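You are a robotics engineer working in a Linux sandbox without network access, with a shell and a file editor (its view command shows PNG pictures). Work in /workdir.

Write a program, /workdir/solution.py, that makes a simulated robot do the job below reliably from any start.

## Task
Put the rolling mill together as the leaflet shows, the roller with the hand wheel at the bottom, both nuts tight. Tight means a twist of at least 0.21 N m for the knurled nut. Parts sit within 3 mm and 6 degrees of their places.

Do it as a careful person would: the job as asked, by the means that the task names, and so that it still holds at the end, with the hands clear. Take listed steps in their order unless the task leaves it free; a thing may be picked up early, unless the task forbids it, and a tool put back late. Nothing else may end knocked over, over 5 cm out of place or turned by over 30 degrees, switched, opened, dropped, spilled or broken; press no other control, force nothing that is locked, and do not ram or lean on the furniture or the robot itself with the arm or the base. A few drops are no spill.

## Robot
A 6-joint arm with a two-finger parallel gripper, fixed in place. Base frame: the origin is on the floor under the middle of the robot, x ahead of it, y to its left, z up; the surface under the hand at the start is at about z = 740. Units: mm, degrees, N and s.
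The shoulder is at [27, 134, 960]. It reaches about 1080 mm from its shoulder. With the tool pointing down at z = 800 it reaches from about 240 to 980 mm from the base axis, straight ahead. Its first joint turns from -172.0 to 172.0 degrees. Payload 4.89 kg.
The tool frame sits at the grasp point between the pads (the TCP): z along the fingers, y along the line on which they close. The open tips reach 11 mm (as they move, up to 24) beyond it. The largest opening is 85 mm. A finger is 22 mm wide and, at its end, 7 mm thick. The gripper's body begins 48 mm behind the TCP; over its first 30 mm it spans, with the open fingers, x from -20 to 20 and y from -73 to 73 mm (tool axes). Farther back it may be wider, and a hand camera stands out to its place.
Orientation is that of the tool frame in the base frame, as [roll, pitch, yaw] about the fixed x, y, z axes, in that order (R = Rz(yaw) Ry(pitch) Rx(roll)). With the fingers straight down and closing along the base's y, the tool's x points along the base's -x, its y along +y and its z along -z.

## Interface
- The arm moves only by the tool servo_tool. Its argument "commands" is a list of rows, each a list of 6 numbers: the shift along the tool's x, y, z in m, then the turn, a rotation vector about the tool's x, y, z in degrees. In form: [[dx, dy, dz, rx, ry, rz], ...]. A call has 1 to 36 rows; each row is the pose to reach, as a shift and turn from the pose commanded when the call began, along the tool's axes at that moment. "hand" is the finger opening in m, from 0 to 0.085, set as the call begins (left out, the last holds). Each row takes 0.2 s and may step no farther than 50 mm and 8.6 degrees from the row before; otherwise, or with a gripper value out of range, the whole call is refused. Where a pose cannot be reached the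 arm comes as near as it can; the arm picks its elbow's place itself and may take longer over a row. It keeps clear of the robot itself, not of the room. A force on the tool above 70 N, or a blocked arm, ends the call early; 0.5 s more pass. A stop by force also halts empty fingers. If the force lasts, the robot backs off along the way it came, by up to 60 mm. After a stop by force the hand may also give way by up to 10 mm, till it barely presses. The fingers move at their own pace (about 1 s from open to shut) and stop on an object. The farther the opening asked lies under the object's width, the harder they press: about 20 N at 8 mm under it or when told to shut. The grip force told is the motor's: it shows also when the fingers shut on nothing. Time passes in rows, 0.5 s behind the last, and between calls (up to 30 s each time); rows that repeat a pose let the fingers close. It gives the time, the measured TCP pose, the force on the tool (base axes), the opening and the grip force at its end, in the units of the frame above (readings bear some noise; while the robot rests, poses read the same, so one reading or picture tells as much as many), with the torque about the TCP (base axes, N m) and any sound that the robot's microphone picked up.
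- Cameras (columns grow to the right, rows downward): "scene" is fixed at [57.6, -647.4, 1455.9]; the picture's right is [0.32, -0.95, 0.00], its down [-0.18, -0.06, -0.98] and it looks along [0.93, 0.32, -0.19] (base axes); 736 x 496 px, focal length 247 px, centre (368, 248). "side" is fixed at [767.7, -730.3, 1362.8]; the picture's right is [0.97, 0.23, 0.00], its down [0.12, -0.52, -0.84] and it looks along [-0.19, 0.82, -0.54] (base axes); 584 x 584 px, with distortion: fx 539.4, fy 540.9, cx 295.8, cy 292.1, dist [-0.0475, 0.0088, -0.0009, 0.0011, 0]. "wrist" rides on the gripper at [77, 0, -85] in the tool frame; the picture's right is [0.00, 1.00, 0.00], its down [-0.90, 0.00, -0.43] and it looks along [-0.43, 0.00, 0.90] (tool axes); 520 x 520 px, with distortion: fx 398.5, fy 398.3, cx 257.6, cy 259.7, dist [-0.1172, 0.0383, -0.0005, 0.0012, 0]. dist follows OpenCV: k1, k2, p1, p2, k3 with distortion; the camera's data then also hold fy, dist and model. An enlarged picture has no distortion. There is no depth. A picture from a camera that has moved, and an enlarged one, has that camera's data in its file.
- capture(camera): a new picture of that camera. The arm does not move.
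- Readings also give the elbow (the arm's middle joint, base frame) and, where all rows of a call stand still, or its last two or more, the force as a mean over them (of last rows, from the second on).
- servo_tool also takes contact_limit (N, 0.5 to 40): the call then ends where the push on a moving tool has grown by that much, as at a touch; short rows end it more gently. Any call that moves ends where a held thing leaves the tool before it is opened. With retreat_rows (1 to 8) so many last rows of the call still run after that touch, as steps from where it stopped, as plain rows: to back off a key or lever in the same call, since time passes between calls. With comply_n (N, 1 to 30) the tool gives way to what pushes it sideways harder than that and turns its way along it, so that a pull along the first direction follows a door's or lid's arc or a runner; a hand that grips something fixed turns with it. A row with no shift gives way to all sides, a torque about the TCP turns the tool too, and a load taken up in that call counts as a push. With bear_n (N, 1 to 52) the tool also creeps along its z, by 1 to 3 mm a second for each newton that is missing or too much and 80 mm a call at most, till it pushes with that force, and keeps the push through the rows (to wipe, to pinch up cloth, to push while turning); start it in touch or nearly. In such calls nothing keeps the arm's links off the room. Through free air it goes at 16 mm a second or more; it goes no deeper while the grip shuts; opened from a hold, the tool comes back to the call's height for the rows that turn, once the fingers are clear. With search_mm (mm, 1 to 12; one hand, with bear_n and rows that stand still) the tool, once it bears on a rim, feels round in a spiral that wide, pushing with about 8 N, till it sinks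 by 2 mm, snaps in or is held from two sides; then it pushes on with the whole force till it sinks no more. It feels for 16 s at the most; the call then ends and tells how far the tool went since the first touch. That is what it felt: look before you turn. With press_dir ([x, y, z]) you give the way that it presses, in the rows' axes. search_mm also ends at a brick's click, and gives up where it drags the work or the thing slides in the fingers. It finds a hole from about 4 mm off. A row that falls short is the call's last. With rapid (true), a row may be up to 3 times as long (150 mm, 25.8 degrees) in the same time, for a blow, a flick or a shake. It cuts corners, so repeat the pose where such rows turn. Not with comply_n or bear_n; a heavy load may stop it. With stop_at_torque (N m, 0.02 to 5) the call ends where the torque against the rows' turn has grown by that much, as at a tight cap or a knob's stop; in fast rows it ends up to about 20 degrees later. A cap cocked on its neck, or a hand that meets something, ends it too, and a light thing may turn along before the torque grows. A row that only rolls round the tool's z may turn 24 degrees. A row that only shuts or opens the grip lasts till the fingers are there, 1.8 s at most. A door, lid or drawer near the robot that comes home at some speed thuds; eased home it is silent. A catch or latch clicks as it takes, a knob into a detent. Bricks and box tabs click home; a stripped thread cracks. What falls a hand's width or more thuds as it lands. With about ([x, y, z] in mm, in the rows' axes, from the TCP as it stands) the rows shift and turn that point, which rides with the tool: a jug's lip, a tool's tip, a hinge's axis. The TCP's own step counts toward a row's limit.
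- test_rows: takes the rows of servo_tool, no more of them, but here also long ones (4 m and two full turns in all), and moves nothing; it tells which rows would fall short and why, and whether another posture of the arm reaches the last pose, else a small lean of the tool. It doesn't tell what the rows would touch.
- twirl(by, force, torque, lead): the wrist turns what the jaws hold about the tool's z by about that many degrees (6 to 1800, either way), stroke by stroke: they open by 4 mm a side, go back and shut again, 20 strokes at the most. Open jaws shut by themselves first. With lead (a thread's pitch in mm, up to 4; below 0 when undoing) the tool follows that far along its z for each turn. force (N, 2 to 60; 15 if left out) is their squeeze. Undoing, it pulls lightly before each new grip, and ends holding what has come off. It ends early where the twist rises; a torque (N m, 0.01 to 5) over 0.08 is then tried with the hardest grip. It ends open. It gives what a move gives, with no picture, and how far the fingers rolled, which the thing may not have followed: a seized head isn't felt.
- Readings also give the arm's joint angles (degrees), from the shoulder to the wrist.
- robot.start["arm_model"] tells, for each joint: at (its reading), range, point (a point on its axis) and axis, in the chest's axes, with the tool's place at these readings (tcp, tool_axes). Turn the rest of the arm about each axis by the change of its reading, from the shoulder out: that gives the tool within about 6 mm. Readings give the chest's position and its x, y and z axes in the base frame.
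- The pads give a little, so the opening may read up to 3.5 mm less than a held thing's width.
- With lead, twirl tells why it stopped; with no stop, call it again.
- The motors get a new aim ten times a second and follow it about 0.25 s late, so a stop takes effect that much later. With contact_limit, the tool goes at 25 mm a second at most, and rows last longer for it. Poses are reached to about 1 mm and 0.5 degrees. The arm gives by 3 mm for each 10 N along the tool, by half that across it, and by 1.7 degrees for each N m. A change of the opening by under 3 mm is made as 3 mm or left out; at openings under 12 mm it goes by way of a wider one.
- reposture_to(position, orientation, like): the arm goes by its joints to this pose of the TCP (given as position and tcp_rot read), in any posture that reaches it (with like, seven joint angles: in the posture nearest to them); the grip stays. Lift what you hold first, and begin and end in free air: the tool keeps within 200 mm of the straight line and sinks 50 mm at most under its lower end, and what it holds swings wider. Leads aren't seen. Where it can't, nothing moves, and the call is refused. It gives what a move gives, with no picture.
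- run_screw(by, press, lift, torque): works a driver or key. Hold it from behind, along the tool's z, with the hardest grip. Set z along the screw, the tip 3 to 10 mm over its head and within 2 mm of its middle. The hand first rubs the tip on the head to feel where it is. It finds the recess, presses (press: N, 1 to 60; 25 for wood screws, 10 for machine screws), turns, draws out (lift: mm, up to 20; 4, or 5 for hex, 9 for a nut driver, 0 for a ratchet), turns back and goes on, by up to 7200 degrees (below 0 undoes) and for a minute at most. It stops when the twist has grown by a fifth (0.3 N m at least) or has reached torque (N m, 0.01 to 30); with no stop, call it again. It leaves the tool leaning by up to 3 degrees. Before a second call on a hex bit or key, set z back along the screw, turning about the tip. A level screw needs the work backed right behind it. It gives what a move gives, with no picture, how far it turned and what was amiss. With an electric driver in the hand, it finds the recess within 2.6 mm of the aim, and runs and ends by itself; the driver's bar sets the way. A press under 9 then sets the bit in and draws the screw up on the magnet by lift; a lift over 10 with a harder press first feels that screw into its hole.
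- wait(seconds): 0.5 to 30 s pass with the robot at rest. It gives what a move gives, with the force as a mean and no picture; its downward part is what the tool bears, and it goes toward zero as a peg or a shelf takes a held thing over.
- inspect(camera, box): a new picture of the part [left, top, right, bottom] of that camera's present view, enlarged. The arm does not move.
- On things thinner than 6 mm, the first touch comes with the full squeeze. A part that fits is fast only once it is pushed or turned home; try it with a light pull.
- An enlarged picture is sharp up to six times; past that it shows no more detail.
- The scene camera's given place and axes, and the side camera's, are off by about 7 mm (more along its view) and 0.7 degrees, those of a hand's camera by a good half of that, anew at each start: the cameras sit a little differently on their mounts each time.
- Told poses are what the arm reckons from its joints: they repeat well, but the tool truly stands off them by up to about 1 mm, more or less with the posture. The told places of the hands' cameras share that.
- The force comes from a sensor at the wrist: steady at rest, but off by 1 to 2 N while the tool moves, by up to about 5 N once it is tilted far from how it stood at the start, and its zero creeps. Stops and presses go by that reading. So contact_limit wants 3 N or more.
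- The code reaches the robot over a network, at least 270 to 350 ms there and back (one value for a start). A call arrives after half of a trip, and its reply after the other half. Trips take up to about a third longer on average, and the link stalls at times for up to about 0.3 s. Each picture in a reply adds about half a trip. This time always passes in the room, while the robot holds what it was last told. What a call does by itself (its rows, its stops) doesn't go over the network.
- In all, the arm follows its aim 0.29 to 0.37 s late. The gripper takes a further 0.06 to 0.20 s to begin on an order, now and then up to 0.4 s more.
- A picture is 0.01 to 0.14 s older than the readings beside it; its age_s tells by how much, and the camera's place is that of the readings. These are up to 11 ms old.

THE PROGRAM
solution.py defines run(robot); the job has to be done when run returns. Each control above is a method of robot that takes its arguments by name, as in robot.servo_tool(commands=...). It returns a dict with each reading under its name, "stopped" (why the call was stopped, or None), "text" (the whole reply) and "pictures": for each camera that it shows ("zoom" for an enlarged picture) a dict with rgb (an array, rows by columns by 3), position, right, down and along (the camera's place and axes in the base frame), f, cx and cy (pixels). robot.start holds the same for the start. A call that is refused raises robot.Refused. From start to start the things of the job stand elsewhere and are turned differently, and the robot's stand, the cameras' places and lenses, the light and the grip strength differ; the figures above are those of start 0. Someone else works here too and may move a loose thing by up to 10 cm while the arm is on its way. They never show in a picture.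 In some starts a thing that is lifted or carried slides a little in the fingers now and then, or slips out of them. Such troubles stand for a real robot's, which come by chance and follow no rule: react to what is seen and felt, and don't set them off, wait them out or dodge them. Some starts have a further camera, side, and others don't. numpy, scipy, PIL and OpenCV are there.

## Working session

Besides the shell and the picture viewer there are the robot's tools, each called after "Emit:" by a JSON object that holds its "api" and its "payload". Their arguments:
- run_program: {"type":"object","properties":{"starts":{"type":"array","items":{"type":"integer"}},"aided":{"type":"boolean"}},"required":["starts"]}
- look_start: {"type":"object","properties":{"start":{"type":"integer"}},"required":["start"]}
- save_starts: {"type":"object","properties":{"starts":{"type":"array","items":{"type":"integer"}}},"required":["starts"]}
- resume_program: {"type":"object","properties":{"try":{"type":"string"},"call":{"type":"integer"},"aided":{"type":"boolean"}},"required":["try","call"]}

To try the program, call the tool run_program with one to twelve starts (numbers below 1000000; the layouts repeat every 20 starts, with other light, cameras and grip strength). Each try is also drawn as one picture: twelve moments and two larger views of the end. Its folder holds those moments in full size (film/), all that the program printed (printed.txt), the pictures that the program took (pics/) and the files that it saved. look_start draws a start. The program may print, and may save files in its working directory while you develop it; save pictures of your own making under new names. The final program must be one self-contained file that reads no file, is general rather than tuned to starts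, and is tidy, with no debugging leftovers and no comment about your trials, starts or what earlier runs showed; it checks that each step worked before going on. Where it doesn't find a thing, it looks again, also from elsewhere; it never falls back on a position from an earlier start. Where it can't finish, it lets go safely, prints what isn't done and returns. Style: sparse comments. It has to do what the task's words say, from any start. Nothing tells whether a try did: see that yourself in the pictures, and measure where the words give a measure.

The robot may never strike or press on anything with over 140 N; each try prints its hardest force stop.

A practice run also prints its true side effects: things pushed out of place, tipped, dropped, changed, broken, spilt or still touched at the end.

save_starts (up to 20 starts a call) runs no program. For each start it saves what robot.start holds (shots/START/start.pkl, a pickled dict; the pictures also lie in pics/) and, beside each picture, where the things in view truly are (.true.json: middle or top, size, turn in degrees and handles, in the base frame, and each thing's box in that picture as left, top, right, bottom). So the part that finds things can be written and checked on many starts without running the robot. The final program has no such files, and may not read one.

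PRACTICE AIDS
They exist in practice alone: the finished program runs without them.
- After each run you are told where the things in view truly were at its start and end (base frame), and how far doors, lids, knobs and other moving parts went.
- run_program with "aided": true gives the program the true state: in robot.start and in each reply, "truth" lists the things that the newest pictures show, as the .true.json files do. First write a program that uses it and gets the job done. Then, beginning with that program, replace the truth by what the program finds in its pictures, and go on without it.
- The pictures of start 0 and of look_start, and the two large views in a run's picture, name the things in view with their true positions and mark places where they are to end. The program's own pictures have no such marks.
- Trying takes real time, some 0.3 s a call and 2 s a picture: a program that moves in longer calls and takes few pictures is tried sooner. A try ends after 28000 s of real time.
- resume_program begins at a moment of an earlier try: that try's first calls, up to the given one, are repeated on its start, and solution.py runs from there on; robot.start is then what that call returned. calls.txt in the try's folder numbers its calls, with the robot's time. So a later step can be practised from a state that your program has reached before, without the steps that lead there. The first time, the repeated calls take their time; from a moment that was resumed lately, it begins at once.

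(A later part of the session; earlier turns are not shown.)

```bash
cd /workdir && wc -l src/*.py wrap.py mock.py && cat src/a_*.py src/b_*.py
```

```text
  156 src/a_geom.py
  133 src/b_models.py
  152 src/c_vision.py
  138 src/d_search.py
   93 src/e_arm.py
  116 src/f_room.py
  235 src/g_scout.py
  131 src/h_grips.py
  274 src/i_job.py
   83 wrap.py
  119 mock.py
 1630 total
"""Assembles the rolling mill: saddles, hand-wheel roller, spring blocks, pattern roller,
pressure blocks, yoke, two nuts, feed table.

Parts are found by fitting solid models to the edges in the hand camera's pictures.
Poses are 4x4 matrices; lengths are in mm and angles in degrees.
"""
import contextlib
import functools
import itertools

import cv2
import numpy as np
from scipy.spatial import ConvexHull
from scipy.spatial.transform import Rotation

X, Y, Z = np.eye(3)
EYE = np.eye(4)


class Trouble(Exception):
    """A step did not work out."""


# ---------------------------------------------------------------- geometry

def unit(v):
    return v / np.maximum(np.linalg.norm(v, axis=-1, keepdims=True), 1e-9)


def pose(R=EYE[:3, :3], p=(0, 0, 0)):
    T = EYE.copy()
    T[:3, :3], T[:3, 3] = R, p
    return T


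def shift(*p):
    return pose(p=np.hstack(p))


def turn(axis, angle):
    return pose(cv2.Rodrigues(np.radians(angle) * np.asarray(axis, float))[0])


def twist(v):
    return pose(cv2.Rodrigues(np.radians(v[3:]))[0], v[:3])


def untwist(T):
    return np.r_[T[:3, 3], Rotation.from_matrix(T[:3, :3]).as_rotvec(degrees=True)]


def inv(T):
    return pose(T[:3, :3].T, -T[:3, :3].T @ T[:3, 3])


def apply(T, points):
    return np.asarray(points, float) @ T[:3, :3].T + T[:3, 3]


def gap(A, B):
    cosine = (np.sum(A[:3, :3] * B[:3, :3]) - 1) / 2
    return np.linalg.norm(A[:3, 3] - B[:3, 3]), np.degrees(np.arccos(np.clip(cosine, -1, 1)))


def line(A, B, mm, degrees=8):
    """Poses on the straight way from A to B, B included."""
    n = max(1, int(np.ceil(np.max(np.divide(gap(A, B), (mm, degrees))))))
    v = untwist(inv(A) @ B)
    return [A @ twist(v * k / n) for k in range(1, n + 1)]


def angle(a, b):
    return np.degrees(np.arccos(np.clip(unit(a) @ unit(b), -1, 1)))


def heading(T):
    return np.degrees(np.arctan2(T[1, 0], T[0, 0]))


def box(x, y, z):
    return np.array(list(itertools.product(x, y, z)), float)


def lathe(profile, at=(0, 0), sides=24, axis=2):
    a = (np.arange(sides) + 0.5) * 2 * np.pi / sides
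    V = np.vstack([np.c_[at[0] + r * np.cos(a), at[1] + r * np.sin(a), np.full(sides, h)] for r, h in profile])
    return np.roll(V, axis + 1, axis=1)


class Shape:
    """A union of convex pieces, with sample points on its outer edges."""

    def __init__(self, pieces, holes=(), bevel=0.0, step=1.5):
        self.pieces, self.corners, self.step = pieces, np.vstack(pieces), step
        planes, edges = [], []
        for V, radius in zip(pieces, np.broadcast_to(bevel, len(pieces))):
            hull = ConvexHull(V)
            planes.append(np.unique(hull.equations.round(5), axis=0))
            N = hull.equations[:, :3]
            for i, face in enumerate(hull.simplices):
                for k, j in enumerate(hull.neighbors[i]):
                    if j > i and N[i] @ N[j] < 0.9999:
                        a, b = V[np.delete(face, k)]
                        n = max(1, round(np.linalg.norm(b - a) / step))
                        edges += [[a + (b - a) * (s + 0.5) / n, unit(b - a), N[i], N[j], [radius] * 3]
                                  for s in range(n)]
        self.planes = np.vstack(planes)
        self.first = np.cumsum([0] + [len(p) for p in planes[:-1]])
        edges = np.array(edges)
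        p, n1, n2 = edges[:, 0], edges[:, 2], edges[:, 3]
        c = np.sum(n1 * n2, 1, keepdims=True)
        bare = [self.distance(p + 0.1 * unit(c * a - b) + 0.02 * a) > 0 for a, b in ((n1, n2), (n2, n1))]
        edges = list(edges[bare[0] & bare[1]])
        for x, y, z, r, side in holes:
            for a in np.linspace(0, 2 * np.pi, max(16, int(6 * r / step)), endpoint=False):
                out = np.array([np.cos(a), np.sin(a), 0])
                edges.append([np.array([x, y, z]) + r * out, np.cross(Z, out), side * Z, -out, [0] * 3])
        self.p, self.t, self.n1, self.n2, self.bevel = np.array(edges).transpose(1, 0, 2)
        points = np.vstack([self.corners, self.p])
        self.skin = points[np.unique(np.round(points / 3), axis=0, return_index=True)[1]]
        self.low, self.high = self.corners.min(0), self.corners.max(0)
        self.radius = np.linalg.norm(self.corners, axis=1).max()

    def distance(self, points):
        d = points @ self.planes[:, :3].T + self.planes[:, 3]
        return np.maximum.reduceat(d, self.first, axis=1).min(1)

    def reach(self, points, limit):
        """The least distance of the points, or the limit if that is less."""
        near = points[np.all((points > self.low - limit) & (points < self.high + limit), axis=1)]
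        return min(limit, self.distance(near).min()) if len(near) else limit

    def hides(self, eye, points, grow=-0.05):
        """Whether the shape lies between the eye and each point."""
        height = self.planes[:, :3] @ eye + self.planes[:, 3] - grow
        rate = (points - eye) @ self.planes[:, :3].T
        with np.errstate(divide='ignore', invalid='ignore'):
            t = -height / rate
        enter = np.maximum.reduceat(np.where(rate < 0, t, 0), self.first, axis=1)
        leave = np.minimum.reduceat(np.where(rate >= 0, t, 1), self.first, axis=1)
        return (enter < np.minimum(leave, 1)).any(1)

    def outline(self, eye, most=600):
        """Edge points that face the eye: indices, places, which are on the silhouette, and their spacing."""
        ray = unit(eye - self.p)
        f1, f2 = np.sum(ray * self.n1, 1), np.sum(ray * self.n2, 1)
        c = np.sum(self.n1 * self.n2, 1)
        rim = f1 * f2 < 0
        i = np.flatnonzero(rim | ((f1 > 0) & (f2 > 0) & (c < 0.8)))
        stride = 1 + len(i) // most
        i = i[::stride][~self.hides(eye, self.p[i[::stride]])]
        middle = self.n1[i] + self.n2[i]
        across = unit(np.cross(ray[i], self.t[i]))
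        across *= np.sign(np.sum(across * middle, 1, keepdims=True))
        out = np.where(rim[i, None], across, unit(middle))
        return i, self.p[i] + self.bevel[i] * (out - middle / (1 + c[i, None])), rim[i], stride * self.step


# ---------------------------------------------------------------- the parts and the hand

def block_shape(height, seat_above, seat_below):
    """An H-shaped bearing block with half-round seats; its x runs along the roller."""
    r, h = 7.4, height / 2
    ys = np.r_[-11.6, -r * np.cos(np.linspace(0, np.pi, 11)), 11.6]
    pieces = [np.array([[x, y, s * (h - seat * np.sqrt(max(r * r - y * y, 0)))]
                        for x in (-10.4, 10.4) for y in pair for s, seat in ((1, seat_above), (-1, seat_below))])
              for pair in zip(ys, ys[1:])]
    pieces += [box((7.4 * sx, 10.4 * sx), (11.6 * sy, 16 * sy), (-h, h)) for sx in (-1, 1) for sy in (-1, 1)]
    return Shape(pieces, bevel=0.5, step=1.2)


def roller_shape(wheel):
    pieces = [lathe([(14.5, -30), (16.05, -28.5), (16.05, 28.5), (14.5, 30)], sides=32, axis=0),
              lathe([(7.05, -57), (7.05, 66 if wheel else 57)], axis=0)]
    if wheel:
        pieces.append(lathe([(10, 64), (26.3, 68), (26.3, 80)], sides=32, axis=0))
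    return Shape(pieces)


def frame_shape():
    """The origin is on the board, amid the four posts; x runs to the hand wheel, y away from the feed table."""
    pieces, bevels = [box((-75, 75), (-66, 46), (2, 15.6))], [2.5]
    for sx in (-1, 1):
        pieces += [box((35.05 * sx, 49 * sx), (-12.05, 12.05), (15.6, 30)),
                   lathe([(5, 15.6), (5, 56.4)], (18 * sx, -42), 16),
                   lathe([(2.5, 56.4), (2.5, 61.1), (1.5, 63)], (18 * sx, -42), 12)]
        bevels += [0.9, 0, 0]
        for sy in (-1, 1):
            top = 119.1 if sx != sy else 111
            pieces += [box((35.05 * sx, 49 * sx), (12.05 * sy, 25.95 * sy), (15.6, 101.9)),
                       lathe([(3.04, 101.9), (3.04, top - 1.6), (2, top)], (42 * sx, 19 * sy), 12)]
            bevels += [0.9, 0]
    return Shape(pieces, bevel=bevels, step=2)


def fingertip(opening):
    """How far the tips reach beyond the TCP."""
    return np.sqrt(57.5 ** 2 - (opening / 2 - 5.8) ** 2) - 33.3


def finger_pieces(opening):
    w, t = opening / 2, fingertip(opening)
    pad = [(11, -37.5), (11, -5), (9.7, -1.5), (6.5, 0)]
    back = [(6.65, -7), (11.3, -7), (13.3, -12), (13.3, -37.5), (6.65, -37.5)]
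    pieces = []
    for s in (-1, 1):
        pieces.append(np.array([[sx * x, s * (w + y), t + z] for x, z in pad for y in (0, 6.65) for sx in (-1, 1)]))
        pieces.append(np.array([[x, s * (w + y), t + z] for y, z in back for x in (-7.3, 7.3)]))
    return pieces


@functools.lru_cache(None)
def hand_shape(opening, whole=True):
    """The whole hand, or only the parts that its camera sees."""
    w, t = opening / 2, fingertip(opening)
    knuckle = [(w + 1.5, t - 43), (w + 4, t - 38.5), (w + 12, t - 38.5), (w + 14, t - 44), (20, -80), (7, -80)]
    links = [(w + 5, t - 38), (w + 14, t - 37), (w + 30, t - 45), (63 + w / 4, -64 + w / 4), (63 + w / 4, -96), (15, -96)]
    pieces = finger_pieces(opening) + [box((-20, 20), (-20, 20), (-80, -48))]
    for s in (-1, 1):
        pieces += [np.array([[x, s * y, z] for y, z in outline for x in (-half, half)])
                   for outline, half in ((knuckle, 20), (links, 14))]
    if whole:
        pieces += [lathe([(32, -68), (40, -80), (40, -150)], sides=12), box((-57, -37), (-16, 16), (-135, -75)),
                   box((37, 77), (-6, 6), (-112, -90)), apply(CAMERA, box((-15, 15), (-15, 15), (-30, 3)))]
    return Shape(pieces, step=6)


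class Kind:
    """A sort of thing: its shape and colour, its half turns and round axis, and the ways it can lie."""

    def __init__(self, name, shape, colour=None, flips=(), rests=(EYE,), axis=None, sure=0.62):
        self.name, self.shape, self.colour, self.rests, self.axis, self.sure = name, shape, colour, rests, axis, sure
        self.small = shape.radius < 30
        spins = [EYE] if axis is None else [turn(axis, a) for a in range(0, 360, 15)]
        self.twins = np.array([flip @ spin for flip in [EYE] + [turn(a, 180) for a in flips] for spin in spins])

    def nearest(self, T, other):
        """Of the poses that look the same as T, the one that is turned most like the other."""
        T = min(T @ self.twins, key=lambda S: -np.sum(S[:3, :3] * other[:3, :3]))
        if self.axis is not None:
            M = T[:3, :3].T @ other[:3, :3]
            sine = self.axis @ (M - M.T)[[2, 0, 1], [1, 2, 0]]
            T = T @ turn(self.axis, np.degrees(np.arctan2(sine, np.trace(M) - self.axis @ M @ self.axis)))
        return T

    def gap(self, A, B):
        return gap(self.nearest(A, B), B)

    def slack(self, mm, degrees):
        return np.r_[mm * np.ones(3), degrees * (np.ones(3) if self.axis is None else 1.001 - self.axis)]

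    def coloured(self, hues):
        return np.all((hues > self.colour[0]) & (hues < self.colour[1]), axis=-1)


# Bounds on log(red / green) and log(green / blue), with the board's hue as zero.
BLUE, RED = ((-9, -9), (-0.35, 0)), ((0.5, -9), (9, 9))
GOLD, BLACK, STEEL = ((-0.1, 0.33), (0.5, 9)), ((-0.35, -0.7), (0.3, 0.33)), ((-0.35, -0.7), (0.3, 0.5))

CAMERA = shift(77, 0, -84.6) @ turn(Z, 90) @ turn(X, -25.5)
BLOCK_RESTS = [EYE, turn(Y, 90), turn(X, 90), turn(X, 180)]
FRAME = Kind('mill frame', frame_shape(), BLUE)
SADDLE = Kind('bronze saddle', block_shape(18, 1, 0), GOLD, [Z], BLOCK_RESTS)
SPRING = Kind('spring block', block_shape(33, 1, 1), RED, [X, Y, Z], BLOCK_RESTS[:3])
PRESSURE = Kind('pressure block', block_shape(20, 0, 1), BLACK, [Z], BLOCK_RESTS)
PLAIN = Kind('plain roller', roller_shape(True), STEEL, axis=X, sure=0.5)
PATTERN = Kind('pattern roller', roller_shape(False), GOLD, [Z], axis=X, sure=0.55)
YOKE = Kind('yoke', Shape(
    [box((-52, 52), (-27, 27), (-5, 5))],
    [(x, y, 5 * s, 3.5, s) for x in (-42, 42) for y in (-19, 19) for s in (-1, 1)]
    + [(0, 0, 5 * s, 14, s) for s in (-1, 1)], 0.2), BLUE, [X, Y, Z])
FEED = Kind('feed table', Shape(
    [box((-30, 30), (-18, 18), (-4, 4))],
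    [(x, 0, 4 * s, 3.1, s) for x in (-18, 18) for s in (-1, 1)], 0.4), STEEL, [X, Y, Z])
NUT = Kind('knurled nut', Shape(
    [lathe([(13.2, -4), (13.85, -3.2), (13.85, 6.6), (13.2, 7.5)], sides=32), lathe([(8.5, -7.5), (8.5, -4)])],
    [(0, 0, 7.5 * s, 3.3, s) for s in (-1, 1)], step=1.2), STEEL, (), [EYE, turn(X, 90), turn(X, 180)], Z, 0.55)
BOARD = Kind('board', Shape([box((-330, 330), (-195, 105), (-9, 0))], step=6))
LEAFLET = Kind('leaflet', Shape(
    [np.array([[x, y, z] for x in (-210, 210) for y, z in ((0, 0), (135, 265), (193, 0))])], step=6), sure=0.7)
CRADLE = Kind('cradle', Shape([box((37 * s, 47 * s), (-21, 21), (-31, 2)) for s in (-1, 1)], step=3))
RISER = Kind('riser', Shape([box((-26, 26), (-14, 14), (-15, -5))], step=3))
STANDS = {PLAIN: CRADLE, PATTERN: CRADLE, YOKE: RISER, FEED: RISER}

# The leaflet's steps, with each part's place in the frame.
STEPS = [(SADDLE, (-42, 0, 39)), (SADDLE, (42, 0, 39)), (PLAIN, (0, 0, 47.6)),
         (SPRING, (-42, 0, 64.5)), (SPRING, (42, 0, 64.5)), (PATTERN, (0, 0, 80.6)),
         (PRESSURE, (-42, 0, 91)), (PRESSURE, (42, 0, 91)), (YOKE, (0, 0, 107)),
         (NUT, (-42, 19, 119.5)), (NUT, (42, -19, 119.5)), (FEED, (0, -42, 60.4))]
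```

```bash
cd /workdir && cat src/c_*.py src/d_*.py
```

```text
# ---------------------------------------------------------------- fitting models to pictures

class View:
    """An undistorted picture; `told` is the camera pose that came with it."""

    def __init__(self, picture, mount=EYE, opening=85.0):
        self.rgb, self.f = picture['rgb'], picture['f']
        self.centre = np.array([picture['cx'], picture['cy']]) - 0.5
        axes = np.array([picture['right'], picture['down'], picture['along']], float).T
        self.told = pose(Rotation.from_matrix(axes).as_matrix(), picture['position'])
        self.camera = self.told @ mount
        self.hand = hand_shape(round(opening), False), self.told @ inv(CAMERA)
        self.size = np.array(self.rgb.shape[1::-1])
        self.tones, self.blurs = self.rgb.astype(np.float32) + 14, {}

    def pixels(self, points):
        return points[:, :2] / np.maximum(points[:, 2:], 1) * self.f + self.centre

    def project(self, points):
        return self.pixels(apply(inv(self.camera), np.atleast_2d(points)))

    def rays(self, uv):
        uv = np.atleast_2d(uv)
        return np.c_[(uv - self.centre) / self.f, np.ones(len(uv))] @ self.camera[:3, :3].T

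    def on_level(self, uv, z):
        rays, eye = self.rays(uv), self.camera[:3, 3]
        return eye + rays * (z - eye[2]) / np.minimum(rays[:, 2:], -1e-3)

    def inside(self, uv, margin=2):
        return np.all((uv > margin) & (uv < self.size - 1 - margin), axis=-1)

    def covered(self, shapes, grow=0.0):
        """The pixels that show any of the (shape, pose) pairs, grown by so many mm."""
        mask = np.zeros(self.rgb.shape[:2], np.uint8)
        for shape, T in shapes:
            for piece in shape.pieces:
                q = apply(inv(self.camera) @ T, piece)
                if q[:, 2].max() > 20:
                    q[:, 2] = np.maximum(q[:, 2], 20)
                    corners = cv2.convexHull(self.pixels(q).round().astype(np.int32))
                    cv2.fillConvexPoly(mask, corners, 1)
                    cv2.polylines(mask, [corners], True, 1, 1 + int(2 * grow * self.f / q[:, 2].mean()))
        return mask > 0

    def shows(self, points, blockers):
        """Which points are in the picture and not behind the hand or one of the (shape, pose) pairs."""
        shown = self.inside(self.project(points))
        for shape, T in [self.hand, *blockers]:
            shown[shown] = ~shape.hides(apply(inv(T), self.camera[:3, 3]), apply(inv(T), points[shown]))
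        return shown

    def scale(self, point):
        """The size of a pixel at a point."""
        return apply(inv(self.camera), point)[2] / self.f

    def blurred(self, blur):
        if blur not in self.blurs:
            self.blurs[blur] = cv2.GaussianBlur(self.tones, (0, 0), blur)
        return self.blurs[blur]

    def hues(self):
        tones = np.log(self.blurred(1.0))
        return tones[..., :2] - tones[..., 1:]

    def sample(self, uv, blur):
        flat = uv.reshape(len(uv), -1, 2).astype(np.float32)
        values = cv2.remap(self.blurred(blur), flat, None, cv2.INTER_LINEAR, borderMode=cv2.BORDER_REPLICATE)
        return values.reshape(uv.shape[:-1] + (3,))


class Matches:
    """Pairs a shape's visible edge points with picture edges up to `reach` mm away."""

    def __init__(self, view, shape, T, reach, blockers=()):
        C = inv(view.camera) @ T
        i, p, rim, self.spacing = shape.outline(inv(C)[:3, 3])
        q = apply(C, p)
        keep = view.inside(view.pixels(q), 4) & (q[:, 2] > 20)
        for other, B in [view.hand, *blockers] if blockers is not None else []:
            k = np.flatnonzero(keep)
            B = inv(B) @ view.camera
            keep[k] = ~other.hides(B[:3, 3], apply(B, q[k]), grow=0.4)
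        self.view, self.index, self.p, self.rim, q = view, i[keep], p[keep], rim[keep], q[keep]
        self.count = len(q)
        self.line, self.weight, self.offset = np.zeros((self.count, 3)), np.zeros(self.count), np.zeros(self.count)
        if not self.count:
            return
        self.mm = np.median(q[:, 2]) / view.f
        uv = view.pixels(q)
        along = view.pixels(q + 0.1 * shape.t[self.index] @ C[:3, :3].T) - uv
        length = np.linalg.norm(along, axis=1) * self.mm / 0.1
        along = unit(along)
        normal = along[:, ::-1] * [-1, 1]
        stride = 2.0 ** np.clip(np.round(np.log2(reach / self.mm / 7)), -0.5, 3)
        n = int(max(reach / self.mm, 2.5) / stride) + 2
        s = np.arange(-n, n + 1) * stride
        beside = np.array([-1.5, 0, 1.5]) * max(stride, 0.4 / self.mm)
        grid = uv[:, None, None] + s[:, None, None] * normal[:, None, None] + beside[:, None] * along[:, None, None]
        profile = view.sample(grid, max(0.7, 0.6 * stride)).mean(2)
        rise = profile[:, 2:] - profile[:, :-2]
        slope = np.linalg.norm(rise / profile.mean(1, keepdims=True), axis=2)
        contrast = np.linalg.norm(rise / profile[:, 1:-1], axis=2)[:, 1:-1]
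        a, b, c = slope[:, :-2], slope[:, 1:-1], slope[:, 2:]
        merit = np.sqrt(contrast) * np.exp(-(s[2:-2] / s[-1]) ** 2 * 1.2) * ((b > a) & (b >= c))
        best = np.arange(self.count), merit.argmax(1)
        a, b, c = a[best], b[best], c[best]
        found = s[2:-2][best[1]] + stride * np.clip(0.5 * (c - a) / np.maximum(2 * b - a - c, 1e-6), -0.5, 0.5)
        hit = uv + found[:, None] * normal
        self.line = np.c_[normal, -np.sum(normal * (hit - view.centre), 1) / view.f]
        self.offset = found * self.mm
        self.weight = (np.clip((contrast[best] - 0.03) / 0.12, 0, 1) * (merit[best] > 0) * np.minimum(length, 1)
                       * np.where(self.rim, 1, 0.5))
        self.length = np.minimum(length, 1) * np.where(self.rim, 1, 0.5)

    def misses(self, C):
        """How far in mm each point lies off its edge, with the shape at C in the camera's frame."""
        q = apply(C, self.p)
        return np.sum(q * self.line, 1) / q[:, 2] * self.mm * self.view.f

    def support(self):
        """The length of edge that is borne out by the picture, and the length that is in view."""
        if not self.count:
            return 0.0, 0.0
        good = self.weight * np.exp(-(self.offset / max(0.4, 0.9 * self.mm)) ** 2)
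        return good.sum() * self.spacing, self.length.sum() * self.spacing


def fit(shape, T, views, reaches=(4, 2.5, 1.5, 0.8, 0.6), slack=(30, 30, 30, 30, 30, 30), blockers=(), anchor=None):
    """Refines a pose; `slack` is how far it may stray from `anchor` along and about its own axes.

    Returns the pose and the share of its edges that the pictures bear out.
    """
    anchor = T if anchor is None else anchor
    stiff = 1 / np.asarray(slack, float) ** 2
    for reach in reaches:
        matches = [m for m in (Matches(v, shape, T, reach, blockers) for v in views) if m.count]
        for _ in range(4):
            H, g = np.diag(stiff), stiff * untwist(inv(anchor) @ T)
            for m in matches:
                C = inv(m.view.camera) @ T
                q, miss = apply(C, m.p), m.misses(C)
                n = m.line @ C[:3, :3] * (m.mm * m.view.f / q[:, 2:])
                J = np.c_[n, np.radians(np.cross(m.p, n))]
                spread = max(0.35 * reach, 0.5 * m.mm)
                w = m.weight / (1 + (miss / spread) ** 2) ** 2 / (3 * spread) ** 2
                H, g = H + J.T @ (J * w[:, None]), g + J.T @ (miss * w)
            T = T @ twist(-np.linalg.solve(H, g))
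    good, seen = np.sum([Matches(v, shape, T, 0.8, blockers).support() for v in views], axis=0)
    return T, good / max(seen, 30)


# ---------------------------------------------------------------- searching pictures

def edge_maps(view, reach, known):
    """For twelve directions: how well an edge that runs that way is matched within `reach` pixels.

    What the known shapes cover counts neither for nor against a match.
    """
    blur = float(np.clip(np.round(reach / 2) / 2, 0.8, 2.5))
    tones = view.blurred(blur)
    gx, gy = (cv2.Sobel(tones, cv2.CV_32F, *d) / tones * (blur / 3) for d in ((1, 0), (0, 1)))
    a, b, c = np.sum(gx * gx, 2), np.sum(gx * gy, 2), np.sum(gy * gy, 2)
    strength, across = np.clip((np.sqrt(a + c) - 0.06) / 0.2, 0, 1), np.arctan2(2 * b, a - c)
    disc = cv2.getStructuringElement(cv2.MORPH_ELLIPSE, (2 * max(1, round(0.6 * reach)) + 1,) * 2)
    maps = [cv2.dilate(strength * np.maximum(-np.cos(across - np.float32(k * np.pi / 6)), 0) ** 3, disc)
            for k in range(12)]
    maps = np.array([cv2.GaussianBlur(m, (0, 0), 0.5 * reach) for m in maps]) - 0.4
    maps[:, [0, -1]] = maps[:, :, [0, -1]] = maps[:, view.covered(known, 1.5)] = -0.05
    return maps


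def grid(half, step):
    s = np.arange(-np.ceil(half / step), np.ceil(half / step) + 1) * step
    return box(s, s, [0])


def search(kind, view, families, offsets, reach, keep, maps):
    """Tries all poses at all offsets and returns the best distinct ones.

    The poses of a family show the camera the same side of the shape.
    """
    shape, to_camera = kind.shape, inv(view.camera)
    moves = (offsets @ to_camera[:3, :3].T).astype(np.float32)
    (width, height), found = view.size, []
    for poses in families:
        C = to_camera @ np.array(poses)
        eye = inv(C[0])[:3, 3]
        i, p, rim, spacing = shape.outline(eye, 150)
        weight = np.linalg.norm(np.cross(shape.t[i], unit(eye - p)), axis=1) * np.where(rim, 1, 0.5) * spacing
        q, t = C[:, :3, :3] @ p.T + C[:, :3, 3:], C[:, :3, :3] @ shape.t[i].T
        runs = np.arctan2(t[:, 1] - t[:, 2] * q[:, 1] / q[:, 2], t[:, 0] - t[:, 2] * q[:, 0] / q[:, 2])
        layer = (np.round(runs * 12 / np.pi).astype(np.int32) % 12 * height)[:, None]
        x, y, z = (q[:, None, k].astype(np.float32) + moves[:, k, None] for k in range(3))
        z = np.float32(view.f) / np.maximum(z, 1)
        u = np.clip(x * z + np.float32(view.centre[0] + 0.5), 0, width - 1).astype(np.int32)
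        v = np.clip(y * z + np.float32(view.centre[1] + 0.5), 0, height - 1).astype(np.int32)
        scores = maps.ravel()[(layer + v) * width + u] @ weight.astype(np.float32)
        found += [(s.max(), T, offsets[s.argmax()]) for s, T in zip(scores, poses)]
    best = []
    for _, T, offset in sorted(found, key=lambda f: -f[0])[:12 * keep]:
        T = shift(offset) @ T
        if len(best) < keep and all(np.any(np.greater(kind.gap(T, B), (2 * reach, 100 * reach / shape.radius)))
                                    for B in best):
            best.append(T)
    return best


def lying_poses(rests, at, step):
    return [[shift(at) @ turn(Z, yaw) @ rest] for rest in rests for yaw in np.arange(0, 360, step)]


def tumbled_poses(kind, view, at, step):
    """Families that turn each side of a part to the camera, at every roll."""
    sight = unit(view.camera[:3, 3] - at)
    facing = shift(at) @ pose(Rotation.align_vectors([sight], [Z])[0].as_matrix())
    rolls = facing @ np.array([turn(Z, roll) for roll in np.arange(0, 360, step)])
    families = []
    for polar in np.arange(step / 2, 180, step):
        for azimuth in np.linspace(0, 360, int(360 / step * np.sin(np.radians(polar))) + 1, endpoint=False):
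            side = turn(Y, -polar) @ turn(Z, -azimuth)
            if np.argmax(kind.twins[:, :3, :3] @ side[2, :3] @ [1, 0.01, 0.02]) == 0:
                families.append(rolls @ side)
    return families


def best_fit(kind, view, guesses, reaches, slack, blockers=()):
    return max((fit(kind.shape, T, [view], reaches, slack, blockers) for T in guesses), key=lambda found: found[1])


def levelled(kind, T):
    """The nearest pose in which a part rests on a level ground, and which of its axes is then upright."""
    T, up = max(((S, rest[2, :3]) for S in T @ kind.twins for rest in kind.rests), key=lambda c: c[0][2, :3] @ c[1])
    return T @ pose(Rotation.align_vectors([T[2, :3]], [up])[0].as_matrix()), np.abs(up) > 0.5


def settle(kind, view, T, share, blockers):
    """Takes a small part to stand level where that fits about as well."""
    S, upright = levelled(kind, T)
    S, level = fit(kind.shape, S, [view], (2, 1.5, 1, 1, 0.6), np.r_[5, 5, 5, np.where(upright, 5, 0.05)], blockers)
    return (S, max(level, share)) if kind.small and level > share - 0.05 else (T, share)


def recognise(kind, view, at, spread, blockers):
    """The best pose for a part that is seen about so many mm from a point, and how well it fits."""
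    def guesses(families, reach, keep):
        maps = edge_maps(view, reach / view.scale(at), [view.hand])
        return search(kind, view, families, grid(spread, reach) @ view.camera[:3, :3].T, reach, keep, maps)

    reaches, slack = (3, 2, 1.5, 1, 1, 0.6), kind.slack(12, 30)
    lying = guesses(lying_poses(kind.rests, at, 10 if kind.small else 3), 2 if kind.small else 2.5, 4)
    found = best_fit(kind, view, lying, reaches, slack, blockers)
    if kind.small or found[1] < kind.sure + 0.1:
        tumbled = guesses(tumbled_poses(kind, view, at, 12), 2 if kind.small else 4.5, 6)
        found = max(found, best_fit(kind, view, tumbled, reaches if kind.small else (6, 4, *reaches), slack, blockers),
                    key=lambda f: f[1])
    return settle(kind, view, *found, blockers)


def oddness(view, mm):
    """How much each pixel stands out from its ground."""
    tones = np.log(view.blurred(0.7))
    d = tones - np.log(cv2.medianBlur(view.rgb, 2 * int(32 / mm) + 1).astype(np.float32) + 14)
    odd = np.abs(d.mean(2)) + 2 * np.abs(d[..., 0] - d[..., 1]) + np.abs(d[..., 1] - d[..., 2])
    busy = np.sqrt(sum(cv2.Sobel(tones, cv2.CV_32F, *way) ** 2 for way in ((1, 0), (0, 1))).sum(2)) / 3
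    return 0.6 * np.minimum(odd, 0.7) + 0.8 * np.minimum(busy, 0.7)


def spots(view, level, known):
    """Places where something small stands out from its ground, the plainest first."""
    mm = view.scale(view.on_level(view.size / 2, level)[0])
    strength = cv2.GaussianBlur(oddness(view, mm) * ~view.covered([view.hand, *known], 3), (0, 0), 8 / mm)
    centred = cv2.GaussianBlur(np.clip(strength - 0.25, 0, 0.25), (0, 0), 9 / mm)
    around = np.ones((2 * int(10 / mm) + 1,) * 2)
    strength = cv2.dilate(strength, around)
    peaks = np.argwhere((centred == cv2.dilate(centred, around)) & (centred > 0.02))
    return sorted([(strength[v, u], view.on_level([u, v], level)[0]) for v, u in peaks], key=lambda s: -s[0])


def blue_patches(view, level):
    """Where a picture shows a large blue thing within reach, the largest first."""
    hues = view.hues()
    hues -= np.median(hues, axis=(0, 1))
    blue = (hues.sum(2) < -0.85) & (hues[..., 1] < -0.4)
    _, _, stats, centres = cv2.connectedComponentsWithStats(blue.astype(np.uint8))
    places = view.on_level(centres[1:], level)
    patches = [(n * view.scale(p) ** 2, p) for n, p in zip(stats[1:, 4], places) if 300 < np.hypot(*p[:2]) < 1050]
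    return [p for area, p in sorted(patches, key=lambda patch: -patch[0]) if area > 1500]
```

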